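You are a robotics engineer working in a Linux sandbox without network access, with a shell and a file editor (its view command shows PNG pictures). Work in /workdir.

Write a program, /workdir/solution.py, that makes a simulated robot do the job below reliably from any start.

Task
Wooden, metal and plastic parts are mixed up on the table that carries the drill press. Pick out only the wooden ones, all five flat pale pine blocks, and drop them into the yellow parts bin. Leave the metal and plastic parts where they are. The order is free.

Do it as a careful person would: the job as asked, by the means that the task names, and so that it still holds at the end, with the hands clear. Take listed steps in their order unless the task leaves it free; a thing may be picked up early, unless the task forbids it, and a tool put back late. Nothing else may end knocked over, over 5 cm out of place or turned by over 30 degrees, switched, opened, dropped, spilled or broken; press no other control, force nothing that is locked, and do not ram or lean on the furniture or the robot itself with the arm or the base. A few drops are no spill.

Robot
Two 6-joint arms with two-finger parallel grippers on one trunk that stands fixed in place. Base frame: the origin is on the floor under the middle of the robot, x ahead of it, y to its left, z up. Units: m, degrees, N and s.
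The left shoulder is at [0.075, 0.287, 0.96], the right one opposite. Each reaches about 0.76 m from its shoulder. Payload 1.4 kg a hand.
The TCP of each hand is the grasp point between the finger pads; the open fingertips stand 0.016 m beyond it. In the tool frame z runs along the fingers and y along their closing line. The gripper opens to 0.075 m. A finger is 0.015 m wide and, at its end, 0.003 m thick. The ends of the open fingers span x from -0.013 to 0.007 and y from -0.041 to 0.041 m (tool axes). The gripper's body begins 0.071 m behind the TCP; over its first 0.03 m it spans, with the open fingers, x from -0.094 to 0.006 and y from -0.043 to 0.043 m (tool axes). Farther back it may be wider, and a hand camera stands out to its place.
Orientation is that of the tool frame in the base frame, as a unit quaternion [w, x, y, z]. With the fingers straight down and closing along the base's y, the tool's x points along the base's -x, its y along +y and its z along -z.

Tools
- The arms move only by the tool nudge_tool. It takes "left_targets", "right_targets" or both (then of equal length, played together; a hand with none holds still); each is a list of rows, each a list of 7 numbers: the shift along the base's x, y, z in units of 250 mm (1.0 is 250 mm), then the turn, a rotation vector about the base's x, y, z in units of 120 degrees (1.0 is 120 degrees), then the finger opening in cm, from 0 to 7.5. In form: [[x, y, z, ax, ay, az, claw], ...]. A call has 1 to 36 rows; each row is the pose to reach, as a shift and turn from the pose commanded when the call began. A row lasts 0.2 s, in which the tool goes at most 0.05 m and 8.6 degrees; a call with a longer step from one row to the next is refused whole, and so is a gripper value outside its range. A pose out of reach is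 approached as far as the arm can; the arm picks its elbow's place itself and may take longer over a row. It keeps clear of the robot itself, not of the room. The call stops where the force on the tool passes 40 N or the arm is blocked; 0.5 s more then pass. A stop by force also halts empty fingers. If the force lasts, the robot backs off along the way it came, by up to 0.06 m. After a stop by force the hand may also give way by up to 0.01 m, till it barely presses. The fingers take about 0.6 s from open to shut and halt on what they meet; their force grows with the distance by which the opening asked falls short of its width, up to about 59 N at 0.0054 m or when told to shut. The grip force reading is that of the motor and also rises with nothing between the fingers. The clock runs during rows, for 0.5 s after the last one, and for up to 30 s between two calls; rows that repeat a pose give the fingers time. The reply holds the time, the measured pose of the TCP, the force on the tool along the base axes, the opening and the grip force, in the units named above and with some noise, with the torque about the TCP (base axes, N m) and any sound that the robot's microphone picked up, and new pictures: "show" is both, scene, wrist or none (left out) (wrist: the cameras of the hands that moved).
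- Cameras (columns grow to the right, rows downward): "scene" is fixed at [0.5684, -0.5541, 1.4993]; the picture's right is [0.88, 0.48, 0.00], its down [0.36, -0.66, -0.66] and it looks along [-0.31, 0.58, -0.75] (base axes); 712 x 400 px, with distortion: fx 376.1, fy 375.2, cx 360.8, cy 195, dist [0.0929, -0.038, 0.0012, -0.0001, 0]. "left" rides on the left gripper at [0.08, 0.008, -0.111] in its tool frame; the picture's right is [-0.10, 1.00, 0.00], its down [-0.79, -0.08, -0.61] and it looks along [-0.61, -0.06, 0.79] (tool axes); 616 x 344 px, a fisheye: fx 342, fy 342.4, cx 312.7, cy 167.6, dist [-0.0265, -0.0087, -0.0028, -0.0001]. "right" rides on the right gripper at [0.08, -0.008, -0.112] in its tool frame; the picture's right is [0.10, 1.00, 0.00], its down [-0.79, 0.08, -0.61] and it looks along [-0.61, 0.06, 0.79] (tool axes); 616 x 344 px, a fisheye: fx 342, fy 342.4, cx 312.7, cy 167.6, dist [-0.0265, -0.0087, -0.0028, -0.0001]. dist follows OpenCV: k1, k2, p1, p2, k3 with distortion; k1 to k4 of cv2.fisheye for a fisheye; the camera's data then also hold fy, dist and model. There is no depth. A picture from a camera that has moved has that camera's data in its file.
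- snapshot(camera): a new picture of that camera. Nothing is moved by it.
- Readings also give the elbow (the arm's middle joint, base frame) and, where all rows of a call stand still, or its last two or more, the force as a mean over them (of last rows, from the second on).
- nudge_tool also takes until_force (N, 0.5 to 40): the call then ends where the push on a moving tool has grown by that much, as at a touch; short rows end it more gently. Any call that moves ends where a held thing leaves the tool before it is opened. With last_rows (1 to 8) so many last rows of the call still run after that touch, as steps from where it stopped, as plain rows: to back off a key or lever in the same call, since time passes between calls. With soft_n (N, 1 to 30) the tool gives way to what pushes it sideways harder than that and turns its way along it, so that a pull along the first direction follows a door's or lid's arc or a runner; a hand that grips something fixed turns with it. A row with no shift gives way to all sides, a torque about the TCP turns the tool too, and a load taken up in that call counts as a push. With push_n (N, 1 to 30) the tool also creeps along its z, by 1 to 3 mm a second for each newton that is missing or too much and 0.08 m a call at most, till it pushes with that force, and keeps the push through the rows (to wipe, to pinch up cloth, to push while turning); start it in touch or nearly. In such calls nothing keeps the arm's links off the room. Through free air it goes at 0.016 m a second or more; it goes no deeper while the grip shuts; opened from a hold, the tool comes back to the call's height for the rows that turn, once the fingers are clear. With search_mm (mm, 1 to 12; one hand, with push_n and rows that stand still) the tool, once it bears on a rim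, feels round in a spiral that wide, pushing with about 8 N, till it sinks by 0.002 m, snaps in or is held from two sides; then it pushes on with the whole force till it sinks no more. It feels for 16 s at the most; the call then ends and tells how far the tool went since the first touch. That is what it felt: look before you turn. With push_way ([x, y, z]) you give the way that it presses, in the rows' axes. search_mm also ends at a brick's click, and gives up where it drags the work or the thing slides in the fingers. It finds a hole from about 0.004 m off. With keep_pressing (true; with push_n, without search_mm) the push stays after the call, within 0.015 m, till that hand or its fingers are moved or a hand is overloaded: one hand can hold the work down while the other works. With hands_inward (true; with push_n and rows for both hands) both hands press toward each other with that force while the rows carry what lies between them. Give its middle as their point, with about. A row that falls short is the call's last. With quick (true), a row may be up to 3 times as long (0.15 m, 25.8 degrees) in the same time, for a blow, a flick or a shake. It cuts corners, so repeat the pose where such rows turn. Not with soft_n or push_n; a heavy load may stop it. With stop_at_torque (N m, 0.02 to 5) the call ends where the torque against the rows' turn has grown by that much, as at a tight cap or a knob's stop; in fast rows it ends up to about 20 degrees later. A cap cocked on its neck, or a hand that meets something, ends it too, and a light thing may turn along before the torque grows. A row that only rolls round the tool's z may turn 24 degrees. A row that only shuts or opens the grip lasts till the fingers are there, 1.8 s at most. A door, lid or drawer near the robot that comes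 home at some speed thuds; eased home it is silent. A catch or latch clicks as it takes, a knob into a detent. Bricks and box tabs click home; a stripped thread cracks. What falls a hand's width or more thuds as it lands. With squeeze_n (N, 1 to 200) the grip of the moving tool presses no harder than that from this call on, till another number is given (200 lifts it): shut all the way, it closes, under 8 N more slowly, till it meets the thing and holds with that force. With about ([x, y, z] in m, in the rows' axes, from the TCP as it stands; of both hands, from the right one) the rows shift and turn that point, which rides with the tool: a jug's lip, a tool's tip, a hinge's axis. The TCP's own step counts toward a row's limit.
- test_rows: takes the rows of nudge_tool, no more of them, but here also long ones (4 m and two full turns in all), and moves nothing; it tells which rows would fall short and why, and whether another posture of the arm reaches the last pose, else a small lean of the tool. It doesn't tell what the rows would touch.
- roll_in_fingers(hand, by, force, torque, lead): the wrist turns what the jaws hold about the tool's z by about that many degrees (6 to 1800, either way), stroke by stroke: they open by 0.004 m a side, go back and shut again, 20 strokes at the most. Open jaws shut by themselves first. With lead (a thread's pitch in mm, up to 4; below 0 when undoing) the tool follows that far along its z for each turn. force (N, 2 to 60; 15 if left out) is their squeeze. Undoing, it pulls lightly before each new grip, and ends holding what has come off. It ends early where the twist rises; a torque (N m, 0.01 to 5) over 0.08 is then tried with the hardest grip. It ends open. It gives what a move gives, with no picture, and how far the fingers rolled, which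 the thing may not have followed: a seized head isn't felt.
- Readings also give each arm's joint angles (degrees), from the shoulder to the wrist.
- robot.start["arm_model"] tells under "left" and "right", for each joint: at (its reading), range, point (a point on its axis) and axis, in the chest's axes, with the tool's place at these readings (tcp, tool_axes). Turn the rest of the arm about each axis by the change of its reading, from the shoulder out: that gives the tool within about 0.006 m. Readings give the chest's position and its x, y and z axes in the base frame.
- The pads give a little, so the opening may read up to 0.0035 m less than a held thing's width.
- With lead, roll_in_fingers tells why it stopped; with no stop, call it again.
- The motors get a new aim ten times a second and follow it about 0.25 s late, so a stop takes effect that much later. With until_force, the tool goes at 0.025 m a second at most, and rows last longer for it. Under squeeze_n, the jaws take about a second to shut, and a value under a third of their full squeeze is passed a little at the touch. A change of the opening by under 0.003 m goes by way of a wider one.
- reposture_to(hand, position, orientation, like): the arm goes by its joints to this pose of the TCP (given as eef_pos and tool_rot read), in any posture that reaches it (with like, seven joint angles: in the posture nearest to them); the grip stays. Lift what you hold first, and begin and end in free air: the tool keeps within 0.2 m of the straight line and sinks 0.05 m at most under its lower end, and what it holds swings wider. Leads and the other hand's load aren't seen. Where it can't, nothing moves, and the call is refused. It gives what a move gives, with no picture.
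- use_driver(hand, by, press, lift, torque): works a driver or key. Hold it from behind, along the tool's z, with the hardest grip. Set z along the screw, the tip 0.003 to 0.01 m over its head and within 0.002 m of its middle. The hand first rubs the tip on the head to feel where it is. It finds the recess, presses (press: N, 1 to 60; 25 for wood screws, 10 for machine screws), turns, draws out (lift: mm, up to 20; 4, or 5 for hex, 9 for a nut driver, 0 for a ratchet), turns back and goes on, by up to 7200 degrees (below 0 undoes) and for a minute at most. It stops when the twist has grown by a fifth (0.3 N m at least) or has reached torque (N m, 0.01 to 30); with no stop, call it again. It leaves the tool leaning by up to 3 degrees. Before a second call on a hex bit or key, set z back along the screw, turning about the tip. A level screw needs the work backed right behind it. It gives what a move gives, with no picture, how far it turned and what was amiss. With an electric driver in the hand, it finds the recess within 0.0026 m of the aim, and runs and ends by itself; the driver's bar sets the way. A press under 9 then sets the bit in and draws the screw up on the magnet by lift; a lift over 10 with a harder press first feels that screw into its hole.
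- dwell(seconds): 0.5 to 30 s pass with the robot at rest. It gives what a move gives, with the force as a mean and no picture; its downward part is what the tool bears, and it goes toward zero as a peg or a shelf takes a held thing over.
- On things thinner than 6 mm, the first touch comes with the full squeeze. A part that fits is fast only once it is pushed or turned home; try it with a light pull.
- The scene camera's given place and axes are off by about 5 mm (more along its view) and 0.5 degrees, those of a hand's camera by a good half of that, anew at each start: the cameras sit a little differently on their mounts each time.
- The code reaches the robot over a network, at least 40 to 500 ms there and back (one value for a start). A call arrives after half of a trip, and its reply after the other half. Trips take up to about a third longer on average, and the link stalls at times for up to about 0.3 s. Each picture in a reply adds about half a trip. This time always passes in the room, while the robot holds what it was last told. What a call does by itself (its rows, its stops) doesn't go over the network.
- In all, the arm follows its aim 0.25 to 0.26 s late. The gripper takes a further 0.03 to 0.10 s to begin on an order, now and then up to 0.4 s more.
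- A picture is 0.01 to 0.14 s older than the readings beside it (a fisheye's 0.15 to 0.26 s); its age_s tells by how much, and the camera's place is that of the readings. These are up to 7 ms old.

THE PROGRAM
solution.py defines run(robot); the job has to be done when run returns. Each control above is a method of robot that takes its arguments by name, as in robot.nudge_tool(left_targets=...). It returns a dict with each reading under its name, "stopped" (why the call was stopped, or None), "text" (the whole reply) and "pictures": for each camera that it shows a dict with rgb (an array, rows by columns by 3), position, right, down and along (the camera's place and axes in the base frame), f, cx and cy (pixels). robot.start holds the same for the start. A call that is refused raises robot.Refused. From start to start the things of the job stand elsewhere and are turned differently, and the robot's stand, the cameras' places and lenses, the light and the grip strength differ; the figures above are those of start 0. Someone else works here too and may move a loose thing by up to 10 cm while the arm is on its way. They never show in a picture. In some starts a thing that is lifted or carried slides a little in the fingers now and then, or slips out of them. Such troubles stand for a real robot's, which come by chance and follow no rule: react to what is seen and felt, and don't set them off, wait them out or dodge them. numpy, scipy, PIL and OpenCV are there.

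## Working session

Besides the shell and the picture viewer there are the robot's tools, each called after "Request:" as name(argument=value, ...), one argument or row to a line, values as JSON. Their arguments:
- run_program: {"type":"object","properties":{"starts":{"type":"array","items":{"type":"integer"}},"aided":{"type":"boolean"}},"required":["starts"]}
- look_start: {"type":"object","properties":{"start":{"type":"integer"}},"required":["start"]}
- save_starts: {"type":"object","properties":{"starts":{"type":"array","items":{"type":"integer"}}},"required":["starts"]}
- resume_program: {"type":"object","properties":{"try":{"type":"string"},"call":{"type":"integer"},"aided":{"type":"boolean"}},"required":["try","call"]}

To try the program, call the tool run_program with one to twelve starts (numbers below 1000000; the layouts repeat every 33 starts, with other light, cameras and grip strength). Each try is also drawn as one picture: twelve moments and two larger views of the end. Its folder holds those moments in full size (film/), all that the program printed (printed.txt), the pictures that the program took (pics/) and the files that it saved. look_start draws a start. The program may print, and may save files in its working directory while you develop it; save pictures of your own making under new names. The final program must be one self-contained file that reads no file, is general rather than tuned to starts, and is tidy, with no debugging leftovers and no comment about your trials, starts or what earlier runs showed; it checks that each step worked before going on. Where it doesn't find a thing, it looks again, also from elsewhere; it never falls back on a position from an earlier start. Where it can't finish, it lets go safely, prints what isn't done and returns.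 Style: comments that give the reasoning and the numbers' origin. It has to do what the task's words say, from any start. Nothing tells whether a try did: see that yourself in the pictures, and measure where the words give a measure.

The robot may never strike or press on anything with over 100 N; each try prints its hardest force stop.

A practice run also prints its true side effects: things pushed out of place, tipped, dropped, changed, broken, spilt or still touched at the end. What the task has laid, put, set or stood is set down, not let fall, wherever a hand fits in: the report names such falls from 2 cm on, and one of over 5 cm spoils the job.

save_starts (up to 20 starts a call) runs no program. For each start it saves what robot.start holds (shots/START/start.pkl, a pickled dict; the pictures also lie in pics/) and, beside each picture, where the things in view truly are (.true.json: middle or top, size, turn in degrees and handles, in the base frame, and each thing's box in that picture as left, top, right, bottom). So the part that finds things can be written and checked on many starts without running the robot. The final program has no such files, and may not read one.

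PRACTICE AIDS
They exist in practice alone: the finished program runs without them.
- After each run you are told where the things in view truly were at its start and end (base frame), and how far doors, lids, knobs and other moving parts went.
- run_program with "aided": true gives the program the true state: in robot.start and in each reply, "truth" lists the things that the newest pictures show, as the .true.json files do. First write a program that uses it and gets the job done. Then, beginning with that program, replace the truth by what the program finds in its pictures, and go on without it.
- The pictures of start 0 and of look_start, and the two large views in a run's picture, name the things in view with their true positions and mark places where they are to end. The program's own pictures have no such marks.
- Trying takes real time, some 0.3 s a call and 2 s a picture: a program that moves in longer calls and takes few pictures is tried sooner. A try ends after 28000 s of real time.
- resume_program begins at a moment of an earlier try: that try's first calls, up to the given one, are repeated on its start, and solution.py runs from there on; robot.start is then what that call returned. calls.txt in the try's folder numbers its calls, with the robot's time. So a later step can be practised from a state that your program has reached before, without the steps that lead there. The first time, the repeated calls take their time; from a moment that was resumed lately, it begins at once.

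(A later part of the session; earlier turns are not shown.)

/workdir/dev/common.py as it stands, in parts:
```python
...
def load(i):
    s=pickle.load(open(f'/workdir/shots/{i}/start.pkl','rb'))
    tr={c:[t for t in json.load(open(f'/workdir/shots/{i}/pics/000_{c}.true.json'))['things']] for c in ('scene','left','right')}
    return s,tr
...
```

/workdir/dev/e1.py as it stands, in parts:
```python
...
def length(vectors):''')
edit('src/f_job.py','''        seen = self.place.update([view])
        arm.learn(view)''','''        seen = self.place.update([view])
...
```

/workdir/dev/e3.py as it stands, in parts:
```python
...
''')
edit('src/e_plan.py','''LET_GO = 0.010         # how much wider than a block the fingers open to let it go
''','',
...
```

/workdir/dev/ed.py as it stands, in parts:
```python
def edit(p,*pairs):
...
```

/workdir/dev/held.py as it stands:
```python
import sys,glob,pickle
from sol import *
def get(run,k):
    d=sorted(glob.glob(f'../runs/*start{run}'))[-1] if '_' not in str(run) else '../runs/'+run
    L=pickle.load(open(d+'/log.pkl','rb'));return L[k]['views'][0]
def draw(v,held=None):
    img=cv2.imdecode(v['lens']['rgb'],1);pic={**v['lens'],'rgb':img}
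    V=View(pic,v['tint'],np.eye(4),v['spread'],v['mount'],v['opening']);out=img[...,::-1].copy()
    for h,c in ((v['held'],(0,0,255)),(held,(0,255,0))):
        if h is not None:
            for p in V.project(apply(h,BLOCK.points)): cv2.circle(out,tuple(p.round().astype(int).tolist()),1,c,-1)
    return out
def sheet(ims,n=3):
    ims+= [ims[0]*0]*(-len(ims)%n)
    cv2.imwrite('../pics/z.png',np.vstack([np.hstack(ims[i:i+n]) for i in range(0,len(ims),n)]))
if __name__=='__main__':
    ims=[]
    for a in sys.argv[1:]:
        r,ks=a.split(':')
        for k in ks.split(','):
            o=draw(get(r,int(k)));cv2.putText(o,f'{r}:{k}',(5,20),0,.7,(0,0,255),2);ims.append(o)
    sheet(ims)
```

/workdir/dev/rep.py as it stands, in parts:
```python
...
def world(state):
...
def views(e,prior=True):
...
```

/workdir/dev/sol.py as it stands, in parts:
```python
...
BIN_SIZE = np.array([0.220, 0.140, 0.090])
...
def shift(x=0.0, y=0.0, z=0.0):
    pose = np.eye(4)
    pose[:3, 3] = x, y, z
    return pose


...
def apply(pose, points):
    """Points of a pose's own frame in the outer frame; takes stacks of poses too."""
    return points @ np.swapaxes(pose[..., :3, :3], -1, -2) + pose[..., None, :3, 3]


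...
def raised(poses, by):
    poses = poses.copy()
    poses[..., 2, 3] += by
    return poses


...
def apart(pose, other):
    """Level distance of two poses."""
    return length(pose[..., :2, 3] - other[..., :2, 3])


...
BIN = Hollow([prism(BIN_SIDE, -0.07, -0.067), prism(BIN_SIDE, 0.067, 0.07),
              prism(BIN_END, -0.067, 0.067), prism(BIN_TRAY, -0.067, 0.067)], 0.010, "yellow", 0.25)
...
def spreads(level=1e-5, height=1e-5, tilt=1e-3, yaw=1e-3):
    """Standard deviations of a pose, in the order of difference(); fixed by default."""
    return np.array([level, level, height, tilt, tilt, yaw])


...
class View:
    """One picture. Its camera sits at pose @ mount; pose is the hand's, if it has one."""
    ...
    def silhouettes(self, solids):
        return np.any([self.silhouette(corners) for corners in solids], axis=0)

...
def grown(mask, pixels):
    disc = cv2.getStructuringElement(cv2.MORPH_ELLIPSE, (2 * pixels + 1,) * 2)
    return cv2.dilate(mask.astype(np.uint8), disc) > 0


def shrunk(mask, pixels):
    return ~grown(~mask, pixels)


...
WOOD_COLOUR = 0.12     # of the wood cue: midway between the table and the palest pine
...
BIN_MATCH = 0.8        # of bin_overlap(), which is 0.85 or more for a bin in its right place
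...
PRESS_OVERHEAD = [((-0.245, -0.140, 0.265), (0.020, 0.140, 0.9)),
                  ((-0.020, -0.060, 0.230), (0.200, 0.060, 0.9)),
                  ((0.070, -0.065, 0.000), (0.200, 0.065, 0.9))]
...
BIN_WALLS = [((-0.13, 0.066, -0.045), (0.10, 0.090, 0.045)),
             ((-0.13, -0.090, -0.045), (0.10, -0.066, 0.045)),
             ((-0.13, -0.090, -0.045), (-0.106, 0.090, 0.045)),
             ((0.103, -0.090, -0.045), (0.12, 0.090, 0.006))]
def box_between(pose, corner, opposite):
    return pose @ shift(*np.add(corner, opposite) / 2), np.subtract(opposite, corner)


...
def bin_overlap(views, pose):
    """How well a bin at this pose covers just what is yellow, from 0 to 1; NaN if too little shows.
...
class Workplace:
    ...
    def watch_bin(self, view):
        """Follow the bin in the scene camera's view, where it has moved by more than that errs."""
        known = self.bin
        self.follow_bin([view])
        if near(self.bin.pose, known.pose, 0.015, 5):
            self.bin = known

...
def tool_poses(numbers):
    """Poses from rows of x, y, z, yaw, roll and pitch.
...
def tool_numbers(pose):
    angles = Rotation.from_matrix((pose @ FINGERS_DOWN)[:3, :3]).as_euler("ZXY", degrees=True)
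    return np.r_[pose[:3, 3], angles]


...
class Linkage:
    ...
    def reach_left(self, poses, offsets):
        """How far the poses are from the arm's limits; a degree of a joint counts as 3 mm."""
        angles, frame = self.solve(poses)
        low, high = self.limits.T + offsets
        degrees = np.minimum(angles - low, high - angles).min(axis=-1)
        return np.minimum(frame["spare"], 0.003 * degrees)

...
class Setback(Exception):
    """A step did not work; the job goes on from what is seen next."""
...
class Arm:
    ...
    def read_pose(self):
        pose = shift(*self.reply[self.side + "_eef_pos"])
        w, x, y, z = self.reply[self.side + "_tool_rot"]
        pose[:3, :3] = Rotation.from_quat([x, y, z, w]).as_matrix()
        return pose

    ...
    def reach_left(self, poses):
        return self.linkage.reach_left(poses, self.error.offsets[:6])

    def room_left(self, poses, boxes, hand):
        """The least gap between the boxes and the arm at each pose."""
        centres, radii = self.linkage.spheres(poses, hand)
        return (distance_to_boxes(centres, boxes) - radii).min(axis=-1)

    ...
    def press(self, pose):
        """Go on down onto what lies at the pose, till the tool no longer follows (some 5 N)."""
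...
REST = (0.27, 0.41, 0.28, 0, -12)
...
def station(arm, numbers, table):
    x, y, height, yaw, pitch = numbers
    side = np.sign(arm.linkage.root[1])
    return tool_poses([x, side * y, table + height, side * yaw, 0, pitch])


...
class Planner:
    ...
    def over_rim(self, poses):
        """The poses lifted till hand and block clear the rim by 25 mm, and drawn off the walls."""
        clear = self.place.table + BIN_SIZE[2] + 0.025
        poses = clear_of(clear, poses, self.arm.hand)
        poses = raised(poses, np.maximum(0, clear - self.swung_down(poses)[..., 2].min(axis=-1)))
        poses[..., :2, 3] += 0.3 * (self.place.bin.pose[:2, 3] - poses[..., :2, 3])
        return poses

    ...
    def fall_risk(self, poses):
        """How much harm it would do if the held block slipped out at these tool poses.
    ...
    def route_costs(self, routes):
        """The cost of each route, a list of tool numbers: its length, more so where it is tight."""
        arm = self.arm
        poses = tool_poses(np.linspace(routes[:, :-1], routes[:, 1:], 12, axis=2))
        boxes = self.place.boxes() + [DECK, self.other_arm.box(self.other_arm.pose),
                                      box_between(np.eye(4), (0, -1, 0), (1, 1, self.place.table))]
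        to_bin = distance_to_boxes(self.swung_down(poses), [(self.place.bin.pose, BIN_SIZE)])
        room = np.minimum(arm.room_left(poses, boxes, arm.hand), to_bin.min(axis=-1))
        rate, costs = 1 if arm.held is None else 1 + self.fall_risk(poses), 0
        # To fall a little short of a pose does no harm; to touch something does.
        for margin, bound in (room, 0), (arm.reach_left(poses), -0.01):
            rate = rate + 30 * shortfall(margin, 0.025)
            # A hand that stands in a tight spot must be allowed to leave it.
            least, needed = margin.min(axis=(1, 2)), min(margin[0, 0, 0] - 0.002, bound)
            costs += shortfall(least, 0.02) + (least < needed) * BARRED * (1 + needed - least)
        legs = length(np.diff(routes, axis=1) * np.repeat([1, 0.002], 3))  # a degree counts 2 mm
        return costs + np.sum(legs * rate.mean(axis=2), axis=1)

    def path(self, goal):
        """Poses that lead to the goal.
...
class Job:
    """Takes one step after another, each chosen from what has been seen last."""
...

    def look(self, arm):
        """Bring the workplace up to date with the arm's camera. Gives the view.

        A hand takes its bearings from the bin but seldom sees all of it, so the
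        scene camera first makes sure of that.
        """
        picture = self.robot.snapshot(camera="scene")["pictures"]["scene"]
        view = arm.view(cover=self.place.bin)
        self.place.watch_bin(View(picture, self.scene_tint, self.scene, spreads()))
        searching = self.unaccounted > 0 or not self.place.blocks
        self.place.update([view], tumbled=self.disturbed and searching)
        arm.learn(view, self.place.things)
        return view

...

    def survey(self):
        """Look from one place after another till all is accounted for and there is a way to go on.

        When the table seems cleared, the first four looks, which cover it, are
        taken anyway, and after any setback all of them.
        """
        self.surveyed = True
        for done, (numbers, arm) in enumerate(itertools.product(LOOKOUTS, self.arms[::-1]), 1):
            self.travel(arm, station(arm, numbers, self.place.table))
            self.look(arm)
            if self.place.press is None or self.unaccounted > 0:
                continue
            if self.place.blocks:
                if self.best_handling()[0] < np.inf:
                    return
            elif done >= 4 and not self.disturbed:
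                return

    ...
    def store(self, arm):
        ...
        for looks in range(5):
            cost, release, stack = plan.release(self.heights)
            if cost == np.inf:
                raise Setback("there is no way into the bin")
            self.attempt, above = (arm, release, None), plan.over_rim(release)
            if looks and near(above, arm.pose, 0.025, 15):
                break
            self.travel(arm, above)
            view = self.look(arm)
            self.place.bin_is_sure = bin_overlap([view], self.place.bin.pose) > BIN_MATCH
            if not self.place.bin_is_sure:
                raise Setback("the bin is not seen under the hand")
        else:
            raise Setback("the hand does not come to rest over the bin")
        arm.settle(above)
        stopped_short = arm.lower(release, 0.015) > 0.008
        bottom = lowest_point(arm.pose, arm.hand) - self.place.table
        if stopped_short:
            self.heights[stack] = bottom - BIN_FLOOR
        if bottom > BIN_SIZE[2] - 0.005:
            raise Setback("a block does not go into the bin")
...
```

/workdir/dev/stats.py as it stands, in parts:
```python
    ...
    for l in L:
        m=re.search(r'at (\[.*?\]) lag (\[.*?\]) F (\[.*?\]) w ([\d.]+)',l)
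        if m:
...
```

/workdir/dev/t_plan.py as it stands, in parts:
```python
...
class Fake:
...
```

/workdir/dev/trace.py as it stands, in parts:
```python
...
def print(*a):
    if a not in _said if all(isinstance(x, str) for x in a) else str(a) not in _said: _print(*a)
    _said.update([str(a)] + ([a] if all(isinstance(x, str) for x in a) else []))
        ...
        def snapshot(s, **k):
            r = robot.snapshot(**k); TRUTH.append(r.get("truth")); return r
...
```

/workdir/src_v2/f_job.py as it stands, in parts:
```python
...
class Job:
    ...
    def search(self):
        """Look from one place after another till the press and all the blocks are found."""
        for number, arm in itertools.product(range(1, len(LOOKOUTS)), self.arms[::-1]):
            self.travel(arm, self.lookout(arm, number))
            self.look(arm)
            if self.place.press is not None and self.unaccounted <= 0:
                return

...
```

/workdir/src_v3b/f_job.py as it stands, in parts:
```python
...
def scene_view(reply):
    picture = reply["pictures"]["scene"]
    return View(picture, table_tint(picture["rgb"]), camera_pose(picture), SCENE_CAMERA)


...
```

```bash
cd /workdir/dev && export OPENBLAS_NUM_THREADS=1 && cat > t_carry.py <<'E'
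import pickle,glob,os,re,sys
from sol import *
from common import load
from t_plan import Fake
from rep import world
np.set_printoptions(precision=0,suppress=True,linewidth=200)
if not os.path.exists('carry.pkl'):
    C=[]
    for f in sorted(glob.glob('../runs/01[689]*/trace.txt')+glob.glob('../runs/02[4-9]*/trace.txt')):
        T=open(f).read().split('\n');L=pickle.load(open(f[:-9]+'log.pkl','rb'))
        for i,l in enumerate(T):
            if l.startswith('STORE') and ' n' in T[i+1] and not T[i-1].startswith('S'):
                at=lambda m:np.array(eval(re.search(r'at (\[.*?\])',m)[1]))*[1e-3,1e-3,1e-3,1,1,1]
                a=next(m for m in T[i::-1] if ' at [' in m);k=int(next(m for m in T[i::-1] if m.startswith(' look')).split()[1])
                if 'stopped' in T[i+1]: continue
                v=L[k]['views'][0];v2=L[k+1]['views'][0]
                C.append((f[8:20],k,at(a),at(T[i+1]),v['held'],v2['held'],L[k]['after'],pickle.loads(L[k+1]['after'])['bin']))
    pickle.dump(C,open('carry.pkl','wb'))
C=pickle.load(open('carry.pkl','rb'))
j=Job(Fake(load(0)[0]));arm=j.arms[0];plan=j.plan[arm]
def put(a,P):
    a.reply=dict(a.reply);a.reply[a.side+'_eef_pos']=P[:3,3];a.reply[a.side+'_tool_rot']=np.roll(Rotation.from_matrix(P[:3,:3]).as_quat(),1)
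def one(c):
    run,k,a,b,held,held2,state,bin2=c
    w=plan.place=world(state);put(j.arms[1],station(j.arms[1],REST,w.table));put(arm,tool_poses(a));arm.held=held;arm.opening=0;arm.reply['left_width']=.059
    goal=tool_poses(b)
    if 'new' in sys.argv: goal=raised(goal,plan.over_rim(raised(goal,-.05))[2,3]-goal[2,3])
    try: P=plan.path(goal)
    except Setback: return run,k,-99,-99,0,0,0,None
    N=np.array([a]+[tool_numbers(p) for p in P]);D=tool_poses(np.concatenate(np.linspace(N[:-1],N[1:],30,axis=1)))
    room=arm.room_left(D,[(w.bin.pose,BIN_SIZE)],arm.hand);other=arm.room_left(D,[box_between(w.press.pose,*e) for e in PRESS_OVERHEAD],arm.hand)
    return run,k,room.min()*1e3,other.min()*1e3,apart(bin2,w.bin.pose)*1e3,(held2[2,3]-held[2,3])*1e3,room.argmin()/30,N*[1e3,1e3,1e3,1,1,1]
from multiprocessing import Pool
R=Pool(2).map(one,C);A=np.array([r[2:7] for r in R])
print(len(R))
for i,n in enumerate(['to bin','to press','bin shift','sank']): print(n,np.percentile(A[:,i],[0,2,10,50,90,98,100]))
for r in R:
    if r[4]>5 or r[2]<0: print(r[0],r[1],np.array(r[2:6]),round(r[6],1),'\n',r[7] if r[4]>20 else '')
E
time python t_carry.py
```

```text
236
to bin [-99. -99.   9.  20.  23.  56.  66.]
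to press [-99. -99.  10.  26.  65.  80.  92.]
bin shift [ 0.  0.  0.  1.  2.  4. 55.]
sank [-5. -3. -1. -0.  3.  6.  9.]
016_start107 4 [-99 -99   0   0] 0 
 
016_start110 4 [-99 -99   0   0] 0 
 
016_start111 9 [-99 -99   0   0] 0 
 
016_start117 4 [-99 -99   0   0] 0 
 
016_start118 17 [-99 -99   0   0] 0 
 
018_start136 20 [-99 -99   0   0] 0 
 
018_start136 26 [-99 -99   0   0] 0 
 
018_start136 32 [-99 -99   0   0] 0 
 
018_start136 38 [-99 -99   0   0] 0 
 
018_start137 4 [-99 -99   0   0] 0 
 
018_start138 4 [-99 -99   0   0] 0 
 
018_start139 4 [-99 -99   0   0] 0 
 
018_start139 11 [-99 -99   0   0] 0 
 
018_start140 4 [-99 -99   0   0] 0 
 
018_start140 10 [-99 -99   0   0] 0 
 
018_start143 4 [-99 -99   0   0] 0 
 
018_start145 4 [-99 -99   0   0] 0 
 
018_start146 16 [-99 -99   0   0] 0 
 
018_start147 29 [-99 -99   0   0] 0 
 
018_start147 34 [-99 -99   0   0] 0 
 
024_start204 14 [20. 20. 55.  7.] 2.3 
 [[ 347. -110.  774.  -94.   -2.  -21.]
 [ 344. -107.  779.  -66.   -2.  -19.]
 [ 365.   -2.  836.  -20.   -1.  -16.]
 [ 345.  114.  865.    3.    0.    1.]
 [ 338.  114.  867.   11.    0.   11.]]
real	0m53.833s
user	1m43.497s
sys	0m1.738s
```

```bash
cd /workdir/dev && export OPENBLAS_NUM_THREADS=1 && cat > t_ov2.py <<'E'
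import pickle,glob,re
from sol import *
from rep import world,views
R=[]
for f in sorted(glob.glob('../runs/01[89]*/trace.txt')+glob.glob('../runs/02[0-9]*/trace.txt')):
    T=[l for l in open(f).read().split('\n') if not l.startswith(' SCENE')];L=pickle.load(open(f[:-9]+'log.pkl','rb'));on=False
    for i,l in enumerate(T):
        if l[:1].isalpha(): on=l.startswith('STORE')
        if on and l.startswith(' look') and 'held' in l:
            k=int(l.split()[1]);e=L[k];w=world(e['after']);v=views(e,False)[0]
            def f_(pose):
                covered = v.silhouettes(apply(pose, piece.corners) for piece in BIN.pieces)
                yellow = grown(shrunk(v.is_yellow, 2), 2)
                counted = ~v.hidden & (v.cues["wood"] < WOOD_COLOUR)
                return np.sum(counted & covered & yellow),np.sum(counted & (covered | yellow)),np.sum(counted & covered)
            b,ei,c=f_(w.bin.pose)
            R.append((ei,b/max(ei,1),c,f[8:20],k,'FAIL' if 'not seen under' in T[i+1] else ''))
print(len(R))
for r in sorted(R):
    if r[0]<4000 or r[1]<.85: print(r[0],f'{r[1]:.2f}',*r[2:])
E
python t_ov2.py
```

```text
285
1029 0.34 412 024_start202 26 FAIL
1220 0.79 978 024_start202 30 FAIL
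1742 0.77 1356 024_start202 18 FAIL
1773 0.98 1751 024_start204 46 FAIL
1829 0.87 1602 024_start204 33 FAIL
1865 0.98 1838 024_start204 37 FAIL
1915 0.98 1883 024_start204 25 FAIL
1927 0.99 1920 024_start204 29 FAIL
2002 0.78 1574 024_start202 22 FAIL
2059 0.99 2047 024_start204 41 FAIL
2139 0.92 2018 021_start175 57 FAIL
2165 0.99 2154 024_start204 55 FAIL
2187 0.98 2168 024_start204 59 FAIL
2242 0.91 2042 021_start175 53 FAIL
2343 0.98 2307 024_start204 51 FAIL
2522 0.98 2486 021_start179 50 
2888 0.97 2797 024_start202 35 
2988 0.87 2604 024_start183 15 
3055 0.96 2979 020_start172 16 
3077 0.98 3043 021_start175 52 
3394 0.97 3293 018_start136 27 FAIL
3783 0.95 3693 018_start147 18 FAIL
19122 0.00 19122 018_start140 27 FAIL
35297 0.23 17081 020_start167 17 FAIL
36147 0.33 22584 020_start171 42 FAIL
37343 0.85 35520 018_start140 11 
37854 0.17 17191 021_start179 17 FAIL
45431 0.21 21654 018_start140 7 FAIL
```

```bash
cd /workdir/dev && export OPENBLAS_NUM_THREADS=1 && cat > t_ov3.py <<'E'
import pickle,glob,re
from sol import *
from rep import world,views
R=[]
for f in sorted(glob.glob('../runs/01[89]*/trace.txt')+glob.glob('../runs/02[0-9]*/trace.txt')):
    T=[l for l in open(f).read().split('\n') if not l.startswith(' SCENE')];L=pickle.load(open(f[:-9]+'log.pkl','rb'));on=False
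    S=pickle.load(open(f[:-9]+'scenes.pkl','rb'))
    for i,l in enumerate(T):
        if l[:1].isalpha(): on=l.startswith('STORE')
        if on and l.startswith(' look') and 'held' in l:
            k=int(l.split()[1]);e=L[k];w=world(e['after']);s=S[k-len(L)+len(S)]
            v=View({**s['lens'],'rgb':cv2.imdecode(s['lens']['rgb'],1)},s['tint'],s['pose'],spreads())
            o=[bin_overlap([v],shift(*d)@w.bin.pose) for d in((0,0),(.03,0),(-.03,0),(0,.03),(0,-.03))]
            R.append(o)
            if 'not seen under' in T[i+1]: print(f[8:20],k,np.round(o,2))
R=np.array(R);print(np.isnan(R).mean(0),(R>.8).mean(0),np.nanpercentile(R[:,0],[2,10,50]))
E
python t_ov3.py; python held.py 202:18,22,26,30,35 175:53
```

```text
018_start136 21 [1.   0.84 0.87 0.91 0.93]
018_start136 27 [0.99 0.85 0.88 0.91 0.92]
018_start136 33 [0.99 0.86 0.88 0.91 0.9 ]
018_start140 7 [0.84 0.67 0.89 0.91 0.75]
018_start140 27 [nan nan nan nan nan]
018_start147 12 [0.99 0.83 0.81 0.87 0.7 ]
018_start147 18 [0.99 0.82 0.79 0.88 0.72]
018_start147 24 [0.99 0.84 0.79 0.92 0.71]
020_start167 17 [0.51 0.53 0.34 0.3  0.7 ]
020_start171 42 [0.44 0.36 0.49 0.27 0.65]
021_start175 53 [0.99 0.81 0.84 0.76 0.88]
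021_start175 57 [1.   0.85 0.85 0.77 0.86]
021_start179 17 [ nan  nan  nan  nan 0.81]
024_start202 18 [1.   0.84 0.95 0.79 0.95]
024_start202 22 [1.   0.84 0.95 0.79 0.95]
024_start202 26 [1.   0.84 0.95 0.79 0.94]
024_start202 30 [0.99 0.82 0.95 0.77 0.94]
024_start204 25 [0.99 0.77 0.83 0.86 0.83]
024_start204 29 [0.99 0.77 0.83 0.85 0.83]
024_start204 33 [0.99 0.77 0.85 0.87 0.84]
024_start204 37 [0.99 0.77 0.83 0.86 0.84]
024_start204 41 [0.99 0.76 0.83 0.85 0.84]
024_start204 46 [0.98 0.79 0.83 0.88 0.84]
024_start204 51 [0.98 0.83 0.81 0.86 0.83]
024_start204 55 [0.97 0.8  0.82 0.86 0.83]
024_start204 59 [0.97 0.79 0.8  0.85 0.83]
[0.00701754 0.05614035 0.00701754 0.07368421 0.00350877] [0.98596491 0.79649123 0.83157895 0.66666667 0.81052632] [0.93581996 0.96914716 0.98800857]
```

View /workdir/pics/z.png

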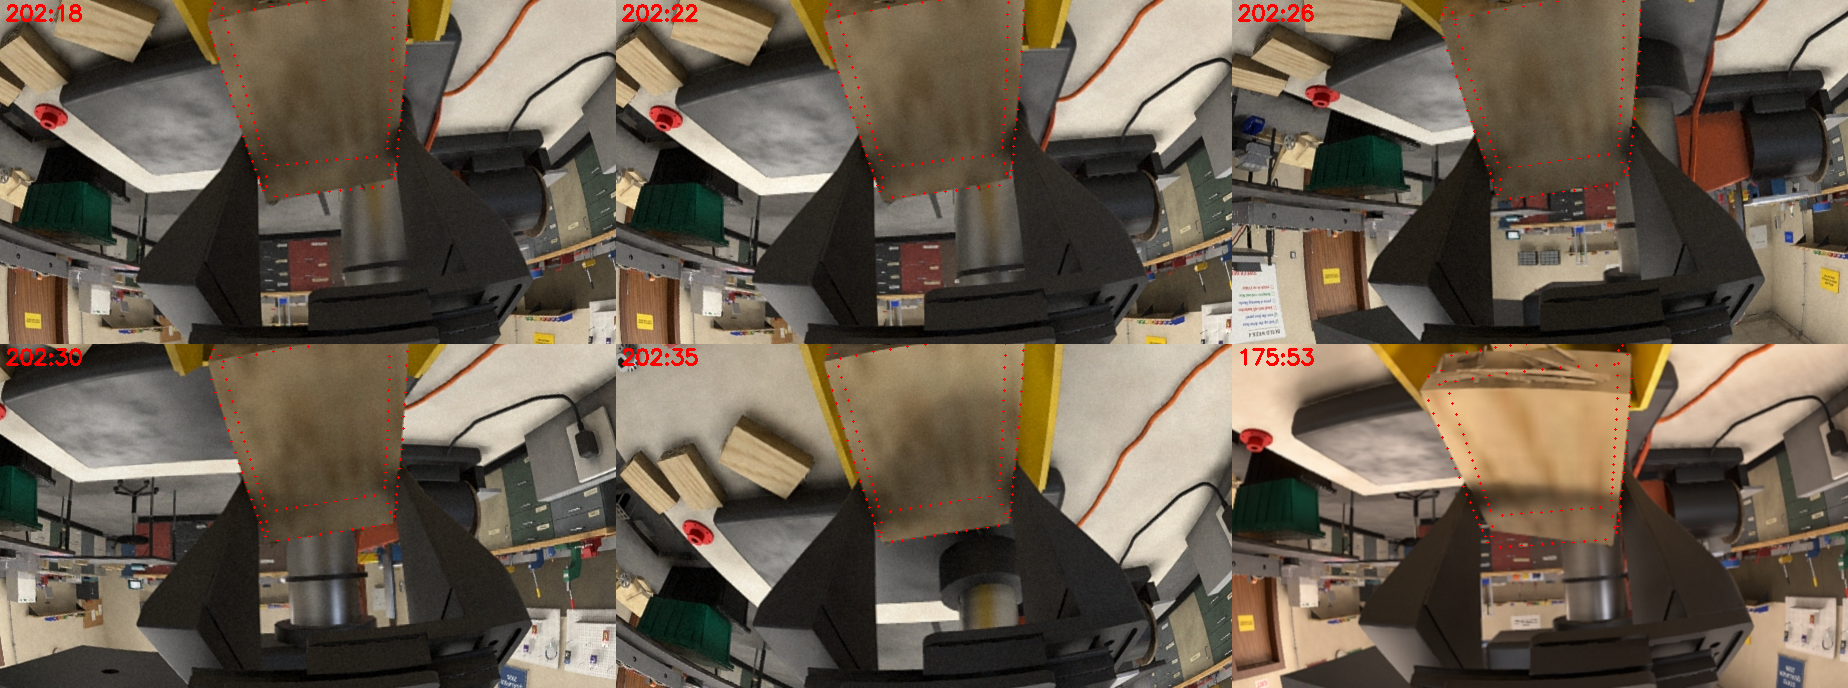

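```bash
cd /workdir/dev && export OPENBLAS_NUM_THREADS=1 && python - <<'E'
from ed import edit
edit('src/f_job.py',
'''    def look(self, arm):
''','''    def scene_view(self):
        picture = self.robot.snapshot(camera="scene")["pictures"]["scene"]
        return View(picture, self.scene_tint, self.scene, spreads())

    def look(self, arm):
''',
'''        picture = self.robot.snapshot(camera="scene")["pictures"]["scene"]
        view = arm.view(cover=self.place.bin)
        self.place.watch_bin(View(picture, self.scene_tint, self.scene, spreads()))
''','''        scene, view = self.scene_view(), arm.view(cover=self.place.bin)
        self.place.watch_bin(scene)
''',
'''    def survey(self):
''','''    def look_at_bin(self, arm):
        """Make sure that the bin is under the hand, by the scene camera if the block hides it."""
        place, view = self.place, self.look(arm)
        overlap = bin_overlap([view], place.bin.pose)
        if np.isnan(overlap):
            # From afar, a bin that is 30 mm off its place still overlaps it by up to 0.95.
            place.bin_is_sure = bin_overlap([self.scene_view()], place.bin.pose) > 0.96
        else:
            place.bin_is_sure = overlap > BIN_MATCH
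        if not place.bin_is_sure:
            raise Setback("the bin is not seen under the hand")

    def survey(self):
''',
'''            view = self.look(arm)
            self.place.bin_is_sure = bin_overlap([view], self.place.bin.pose) > BIN_MATCH
            if not self.place.bin_is_sure:
                raise Setback("the bin is not seen under the hand")
''','''            self.look_at_bin(arm)
''')
edit('src/e_plan.py',
('''        rate, costs = 1 if arm.held is None else''','''            rate = rate + 30'''),
'''        # To fall a little short of a pose does no harm; to touch something does.
        rate, costs, margins = 1, 0, [(room, 0), (arm.reach_left(poses), -0.01)]
        if arm.held is not None:
            # The rising arm trails by 12 mm and the block may slide down by as much, so the
            # bin's walls count as that much higher, as far as there is room for it.
            walls = [box_between(raised(self.place.bin.pose, 0.024), *ends) for ends in BIN_WALLS]
            margins.append((arm.room_left(poses, walls, arm.hand), -1))
            rate = 1 + self.fall_risk(poses)
        for margin, bound in margins:
''')
E
cd .. && ./build.sh && awk 'length>100 {print FILENAME": "FNR}' src/*.py; cd dev && python - <<'E'
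s=open('t_carry.py').read()
s=s.replace("arm=j.arms[0];","arm=j.arms[0];arm.linkage.limits=arm.linkage.limits+[-6,6];")
s=s.replace("room=arm.room_left(D,[(w.bin.pose,BIN_SIZE)],arm.hand)","room=arm.room_left(D,[box_between(w.bin.pose,(-.11,-.07,-.045),(.08,-.066,.045))],arm.hand)")
s=s.replace("if r[4]>5 or r[2]<0:","if r[4]>5 or r[2]<25 and 'v' in sys.argv or r[2]<0:").replace("if r[4]>20 else","if r[4]>20 or r[2]<25 else")
open('t_carry.py','w').write(s)
E
python t_carry.py v; cp sol.py sol_new.py; cat ../src_v5b/[a-f]_*.py > sol.py; python t_carry.py; mv sol_new.py sol.py
```

```text
1944 dev/sol.py
236
to bin [-99. -99.   9.  40.  46.  68.  75.]
to press [-99. -99.  10.  26.  62.  80.  95.]
bin shift [ 0.  0.  0.  1.  2.  4. 55.]
sank [-5. -3. -1. -0.  3.  6.  9.]
016_start107 4 [-99 -99   0   0] 0 
 None
016_start110 4 [-99 -99   0   0] 0 
 None
016_start111 9 [-99 -99   0   0] 0 
 None
016_start117 4 [-99 -99   0   0] 0 
 None
016_start118 17 [-99 -99   0   0] 0 
 None
016_start132 4 [ 6. 11.  1. -1.] 0.0 
 [[442.  57. 767. -43.  -1.   3.]
 [406. -10. 818. -30.  -1. -11.]
 [427. 114. 902. -15.  -0. -17.]
 [405. 173. 855.   1.   0. -14.]
 [405. 184. 837.   1.   0.  -1.]]
016_start134 4 [19. 40.  1. -3.] 0.0 
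 [[418.  14. 766. -87.  -2.   2.]
 [407. -33. 841. -87.  -2.  -7.]
 [392.  52. 867. -29.  -1.  -9.]
 [385. 113. 857. -10.   0. -10.]
 [388. 139. 828.  -0.   0.  -6.]]
016_start135 18 [ 7. 14.  2. -3.] 0.0 
 [[404.  13. 782. -76.   6.   2.]
 [388. -48. 828. -81.   6.  -2.]
 [357.  72. 899. -45.   3.  -4.]
 [344. 138. 876. -20.   0. -11.]
 [337. 130. 839.  -0.   0.  -5.]]
018_start136 15 [19. 26.  1. -0.] 0.0 
 [[ 427.  -33.  768. -140.   -3.    0.]
 [ 379.  -65.  847. -140.   -3.   -1.]
 [ 354.   80.  869.  -72.   -1.    1.]
 [ 348.  116.  877.  -34.    0.  -17.]
 [ 440.  106.  849.   -2.    0.  -29.]]
018_start136 20 [-99 -99   0   0] 0 
 None
018_start136 26 [-99 -99   0   0] 0 
 None
018_start136 32 [-99 -99   0   0] 0 
 None
018_start136 38 [-99 -99   0   0] 0 
 None
018_start137 4 [-99 -99   0   0] 0 
 None
018_start137 11 [ 9. 12.  3.  8.] 0.0 
 [[ 482.   49.  741. -106.   -1.    0.]
 [ 429.   -8.  812. -102.   -1.   -0.]
 [ 407.  136.  890.  -53.   -0.   -5.]
 [ 375.  191.  867.   -9.    0.  -15.]
 [ 465.  172.  833.   -0.    0.   -6.]]
018_start138 4 [-99 -99   0   0] 0 
 None
018_start139 4 [-99 -99   0   0] 0 
 None
018_start139 11 [-99 -99   0   0] 0 
 None
018_start140 4 [-99 -99   0   0] 0 
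 None
018_start140 10 [-99 -99   0   0] 0 
 None
018_start143 4 [-99 -99   0   0] 0 
 None
018_start145 4 [-99 -99   0   0] 0 
 None
018_start145 16 [19. 26.  2. -2.] 0.0 
 [[ 414.   36.  751. -121.   -1.    0.]
 [ 387.  -12.  835. -115.   -1.    3.]
 [ 393.  144.  886.  -55.   -0.    7.]
 [ 383.  182.  879.  -37.    0.    5.]
 [ 404.  182.  838.  -21.    0.   -0.]]
018_start146 16 [-99 -99   0   0] 0 
 None
018_start147 11 [22. 27.  2. -1.] 0.0 
 [[420.  50. 781.   2.   8. -10.]
 [442.  15. 847.   3.   8. -10.]
 [475. 128. 882.   2.   4. -17.]
 [516. 178. 872.  -0.   0. -21.]
 [529. 179. 858.  -0.   0. -25.]]
018_start147 29 [-99 -99   0   0] 0 
 None
018_start147 34 [-99 -99   0   0] 0 
 None
019_start148 12 [24. 29.  3.  2.] 0.0 
 [[535.  44. 780.  -4.   1. -34.]
 [520.  29. 862.  -1.   1. -31.]
 [509. 158. 892.  -2.   1. -23.]
 [517. 168. 878.  -0.   0. -18.]
 [523. 188. 866.  -0.   0. -12.]]
019_start148 19 [22. 31.  1. -1.] 0.0 
 [[432.  44. 759. -14.   0.   1.]
 [442.  18. 862.  -5.  -0.  -4.]
 [421. 139. 873.  -7.   0.   0.]
 [431. 174. 870.  -3.   0.   8.]
 [452. 189. 845.  -0.   0.  -0.]]
019_start149 58 [21. 55.  1.  0.] 0.0 
 [[472.  14. 736.   4.   0. -36.]
 [413. -50. 813.  -6.   0. -36.]
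 [391. 125. 872.  -6.   0. -25.]
 [369. 151. 859. -14.   0. -15.]
 [366. 171. 851.  -9.   0.  -0.]]
019_start165 4 [ 4. 11.  2.  1.] 0.0 
 [[440.  54. 771. -44.  -1.   3.]
 [419. -25. 799. -31.  -1. -17.]
 [432.  82. 904. -23.  -0. -13.]
 [406. 196. 854.   2.   0. -20.]
 [408. 181. 836.   2.   0.  -0.]]
024_start181 7 [17. 66.  1. -0.] 0.0 
 [[372.  65. 788. -14.   8. -10.]
 [373.  23. 842. -10.   8. -10.]
 [400. 138. 887.  -7.   4. -12.]
 [432. 182. 869.   1.   1. -14.]
 [446. 190. 849.   1.   1. -12.]]
024_start183 14 [17. -1.  0.  0.] 0.0 
 [[516. -38. 759. -36.   0. -33.]
 [474. -55. 827. -22.   0. -37.]
 [418.  40. 872. -14.   1. -49.]
 [406. 129. 872.  -6.   1. -46.]
 [397. 137. 861.  -6.   1. -35.]]
024_start198 4 [ 9.  9.  0. -2.] 0.0 
 [[439.  48. 780. -44.   7.   2.]
 [401. -29. 819. -40.   7. -15.]
 [350.  77. 881. -23.   4.   7.]
 [409. 199. 868.  -0.   0.  -9.]
 [411. 181. 846.  -0.   0.  -1.]]
024_start200 4 [24. 30.  2. -3.] 0.0 
 [[424.  14. 778. -87.  -2.   2.]
 [418. -28. 858. -90.  -2. -11.]
 [400.  76. 869. -47.  -1.  -3.]
 [388. 135. 860.  -5.   0.  -2.]
 [393. 141. 837.  -0.   0.  -5.]]
024_start201 17 [ 9. 37.  0. -3.] 0.0 
 [[370.   8. 776. -78.  -1.   2.]
 [364. -63. 834. -84.  -1.  -4.]
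 [318.  35. 875. -41.  -0.  -5.]
 [329. 124. 864.  -9.   0.  -0.]
 [341. 129. 837.  -0.   0.  -5.]]
024_start202 8 [20. 15.  1.  0.] 0.0 
 [[355. -25. 749.  -2.   8.   1.]
 [365. -61. 843.  -2.   8. -11.]
 [354.  44. 868.   2.   4.  -7.]
 [366.  80. 860.  -0.   0. -10.]
 [379. 106. 841.  -0.   0.  -6.]]
024_start204 4 [18. 24.  2.  1.] 0.0 
 [[350. -20. 782. -86.  -8.   2.]
 [355. -51. 868. -57.  -8.  -4.]
 [339.  36. 880. -18.  -4.   2.]
 [333.  96. 874.   4.   0.  -1.]
 [334. 112. 845.  11.   0.  -0.]]
024_start204 14 [43. 20. 55.  7.] 3.7 
 [[ 347. -110.  774.  -94.   -2.  -21.]
 [ 364.  -92.  820.  -78.   -2.  -15.]
 [ 350.   -6.  867.  -43.   -1.  -18.]
 [ 331.  107.  875.  -17.    0.   -9.]
 [ 338.  114.  867.   11.    0.   11.]]
236
to bin [-99. -99.   9.  22.  44.  68.  75.]
to press [-99. -99.  10.  26.  65.  80.  92.]
bin shift [ 0.  0.  0.  1.  2.  4. 55.]
sank [-5. -3. -1. -0.  3.  6.  9.]
016_start107 4 [-99 -99   0   0] 0 
 None
016_start110 4 [-99 -99   0   0] 0 
 None
016_start111 9 [-99 -99   0   0] 0 
 None
016_start117 4 [-99 -99   0   0] 0 
 None
016_start118 17 [-99 -99   0   0] 0 
 None
018_start136 20 [-99 -99   0   0] 0 
 None
018_start136 26 [-99 -99   0   0] 0 
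 None
018_start136 32 [-99 -99   0   0] 0 
 None
018_start136 38 [-99 -99   0   0] 0 
 None
018_start137 4 [-99 -99   0   0] 0 
 None
018_start138 4 [-99 -99   0   0] 0 
 None
018_start139 4 [-99 -99   0   0] 0 
 None
018_start139 11 [-99 -99   0   0] 0 
 None
018_start140 4 [-99 -99   0   0] 0 
 None
018_start140 10 [-99 -99   0   0] 0 
 None
018_start143 4 [-99 -99   0   0] 0 
 None
018_start145 4 [-99 -99   0   0] 0 
 None
018_start146 16 [-99 -99   0   0] 0 
 None
018_start147 29 [-99 -99   0   0] 0 
 None
018_start147 34 [-99 -99   0   0] 0 
 None
024_start204 14 [20. 20. 55.  7.] 2.3 
 [[ 347. -110.  774.  -94.   -2.  -21.]
 [ 344. -107.  779.  -66.   -2.  -19.]
 [ 365.   -2.  836.  -20.   -1.  -16.]
 [ 345.  114.  865.    3.    0.    1.]
 [ 338.  114.  867.   11.    0.   11.]]
```

```bash
cd /workdir && cat build.sh && wc -l src/*.py && ls runs | tail -20
```

```text
#!/bin/bash
cd /workdir; cat src/[a-f]_*.py > dev/sol.py
case "$1" in final) cp dev/sol.py solution.py;; sab) cat dev/sol.py dev/trace.py dev/sabotage.py > solution.py;; *) cat dev/sol.py dev/trace.py > solution.py;; esac
python -c "import ast;ast.parse(open('solution.py').read())"; wc -l dev/sol.py
  216 src/a_base.py
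  256 src/b_view.py
  401 src/c_world.py
  400 src/d_arm.py
  289 src/e_plan.py
  382 src/f_job.py
 1944 total
021_start174
021_start175
021_start176
021_start177
021_start178
021_start179
022_start180
023_start180
024_start181
024_start182
024_start183
024_start184
024_start198
024_start199
024_start200
024_start201
024_start202
024_start203
024_start204
024_start205
```

```bash
cd /workdir/dev && export OPENBLAS_NUM_THREADS=1 && timeout 550 python t_plan.py 2>&1 | tail -25
```

```text
0: L0.2/-0 (x-53 z2 p-0) L0.5/-12 (x46 z2 p-12) L0.5/-36 (x-53 z51 p12) R0.1/-24 ->[43 -4] L0.0/-12 (x46 z26 p-6) R0.0/-12 ->[43 -4] L0.0/-12 (x-53 z40 p-12) calls 146 7s Done: all five blocks are in the bin. | 
1: L0.6/-0 (x-53 z11 p-12) L1.0/-24 (x46 z19 p-0) R0.3/12 ->[47 -8] L0.1/-24 (x-53 z21 p-24) R0.1/-24 ->[47 -8] L0.1/-24 (x46 z38 p-0) SLIDEr[ 39 -19][ 32 -15]/-0 R0.1/-12 ->[47 -6] L0.1/-24 (x-53 z40 p-24) calls 181 9s Done: all five blocks are in the bin. | 
2: L0.2/-0 (x-53 z2 p-0) L0.7/-24 (x46 z20 p-12) R0.1/-0 ->[ 41 -12] L0.1/-24 (x-53 z21 p-24) R0.0/-12 ->[43 -4] L0.0/-12 (x46 z26 p-6) SLIDEr[53 -7][-70  -7]/15 L0.7/12* (x-53 z40 p12) calls 161 9s Done: all five blocks are in the bin. | 
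3: SLIDEl[33  2][ 18 -30]/-0 L0.1/-12 (x-53 z2 p-12) L0.7/-12 (x46 z2 p-12) SLIDEl[46 -2][-48  14]/-0 L0.1/-0 (x-53 z21 p-0) R0.3/-36 ->[41 -6] L0.0/-12 (x46 z26 p-6) R0.0/-12 ->[ 37 -10] L0.0/-12 (x-53 z40 p-12) calls 174 10s Done: all five blocks are in the bin. | 
4: SLIDEr[36  0][ 16 -31]/-0 L0.2/-12 (x-53 z2 p-12) L0.7/-24 (x46 z11 p-24) R1.1/-36 ->[41 -6] L0.0/-12 (x-53 z21 p-12) R0.9/-36 ->[41 -6] L0.0/-12 (x46 z43 p-30) R0.0/-12 ->[39 -8] L0.0/-12 (x-53 z40 p-12) calls 179 9s Done: all five blocks are in the bin. | 
5: L0.6/-0 (x-53 z2 p-0) L0.7/-12* (x46 z16 p-6) L0.5/-12 (x-53 z21 p-12) R0.3/-36 ->[43 -2] L0.0/-12 (x46 z26 p-6) R0.0/-12 ->[43 -4] L0.0/-12 (x-53 z40 p-12) calls 147 7s Done: all five blocks are in the bin. | 
6: L0.6/-0 (x-53 z7 p6) L0.3/-36 (x46 z19 p-12) L0.6/-12 (x-53 z26 p-6) R0.0/-12 ->[ 37 -10] L0.0/-12 (x46 z26 p-6) R0.3/-36 ->[39 -8] L0.0/-12 (x-53 z65 p24) calls 148 7s Done: all five blocks are in the bin. | 
7: L0.6/-0 (x-53 z11 p-12) L0.6/-36 (x46 z19 p-12) L1.0/-24 (x-53 z21 p-24) R0.4/-0* ->[ 37 -10] L0.0/-12 (x46 z26 p-6) R0.6/-0 ->[ 37 -10] L0.0/-12 (x-53 z40 p-12) calls 148 7s Done: all five blocks are in the bin. | 
8: L0.3/-36 (x-53 z7 p-30) L0.6/-0 (x46 z11 p12) L0.1/-24 (x-53 z21 p-24) R0.2/-24 ->[37 -8] L0.0/-12 (x46 z34 p6) R0.3/12 ->[37 -8] L0.0/-12 (x-53 z40 p-12) calls 148 7s Done: all five blocks are in the bin. | 
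9: L1.1/-12* (x-53 z7 p-18) R0.5/-0 ->[41 -6] L0.4/-12 (x46 z20 p-0) L1.1/-36 (x-53 z21 p-36) R0.0/-12 ->[ 43 -12] L0.1/-24 (x46 z38 p-0) R0.3/12 ->[ 43 -12] L0.1/-24 (x-53 z40 p-24) calls 164 8s Done: all five blocks are in the bin. | 
10: SLIDEr[39 -3][ -1 -20]/-0 L0.5/-12* (x-53 z7 p-18) R0.0/-12 ->[41 -8] L0.1/-24 (x46 z19 p-0) R0.0/-12 ->[ 43 -10] L0.1/-24 (x-53 z21 p-24) R0.0/-12 ->[ 43 -10] L0.1/-24 (x46 z38 p-0) SLIDEr[54 -9][-69 -11]/15 R0.3/-36 ->[41 -8] L0.1/-24 (x-53 z40 p-24) calls 213 10s Done: all five blocks are in the bin. | 
11: L0.5/-36 (x-53 z27 p-0) L0.6/-0 (x46 z11 p-12) L0.8/-24 (x-53 z21 p-24) R0.0/-12 ->[45 -2] L0.0/-12 (x46 z26 p-18) R0.2/-24 ->[45 -2] L0.0/-12 (x-53 z40 p-12) calls 148 6s Done: all five blocks are in the bin. | 
12: L0.1/-24 (x-53 z2 p-24) L0.8/-24 (x46 z23 p-24) R0.8/-0* ->[43 -4] L0.0/-12 (x-53 z21 p-12) R0.0/-12 ->[43 -4] L0.0/-12 (x46 z30 p-24) SLIDEr[ 55 -16][-63  31]/15 L0.3/-36 (x-53 z40 p-36) calls 160 7s Done: all five blocks are in the bin. | 
13: L0.2/-0 (x-53 z2 p-0) L0.7/-24 (x46 z7 p-18) R0.3/-36 ->[ 43 -10] L0.1/-24 (x-53 z21 p-24) SLIDEr[53 -3][-50  -2]/-0 L0.4/-12* (x46 z26 p-18) R0.0/-12 ->[ 43 -12] L0.1/-24 (x-53 z40 p-24) calls 162 8s Done: all five blocks are in the bin. | 
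14: L0.8/-0* (x-53 z2 p-0) L0.5/-12 (x46 z2 p-12) SLIDEl[38  6][ 33 -37]/-0 L0.1/-24 (x-53 z21 p-24) R0.3/-36 ->[43 -4] L0.0/-12 (x46 z26 p-6) R0.0/-12 ->[43 -4] L0.0/-12 (x-53 z40 p-12) calls 160 7s Done: all five blocks are in the bin. | 
15: L0.3/-36 (x-53 z27 p-0) L1.2/-12* (x46 z2 p-12) L0.9/-24 (x-53 z21 p-24) R0.0/-12 ->[47 -6] L0.1/-24 (x46 z26 p-18) SLIDEr[ 57 -12][-69 -11]/-0 R0.1/-24 ->[47 -8] L0.1/-24 (x-53 z40 p-24) calls 160 8s Done: all five blocks are in the bin. | 
16: L1.4/-12* (x-53 z2 p-12) L0.8/-24 (x46 z20 p-12) SLIDEl[56  5][-46 -20]/-0 L0.1/-24 (x-53 z21 p-24) R0.0/-12 ->[47 -2] L0.1/-24 (x46 z26 p-18) R1.0/12* ->[47 -6] L0.1/-24 (x-53 z40 p-24) calls 159 7s Done: all five blocks are in the bin. | 
17: L0.4/-12* (x-53 z2 p-12) L0.3/-36 (x46 z19 p-12) L0.7/-24 (x-53 z26 p-18) R0.2/-12 ->[ 43 -12] L0.1/-24 (x46 z26 p-18) R0.0/-12 ->[ 41 -12] L0.1/-24 (x-53 z65 p12) calls 146 6s Done: all five blocks are in the bin. | 
18: L0.8/-12* (x-53 z2 p-12) L0.3/-36 (x46 z11 p-24) SLIDEl[51 -4][-29 -40]/-0 L0.1/-24 (x-53 z21 p-24) R0.0/-12 ->[ 43 -10] L0.1/-24 (x46 z30 p-24) SLIDEr[ 55 -26][-20   1]/-0 R0.1/-24 ->[ 43 -12] L0.1/-24 (x-53 z40 p-24) calls 175 8s Done: all five blocks are in the bin. | 
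19: L0.3/-36 (x-53 z7 p-30) L1.2/-0* (x46 z16 p-6) L1.6/-36 (x-53 z21 p-36) R0.3/-36 ->[43 -4] L0.0/-12 (x46 z26 p-6) R0.0/-12 ->[ 41 -12] L0.1/-24 (x-53 z40 p-24) calls 148 6s Done: all five blocks are in the bin. | 
```

```bash
cd /workdir && ./build.sh && cp -r src src_v5c
```

```text
1944 dev/sol.py
```

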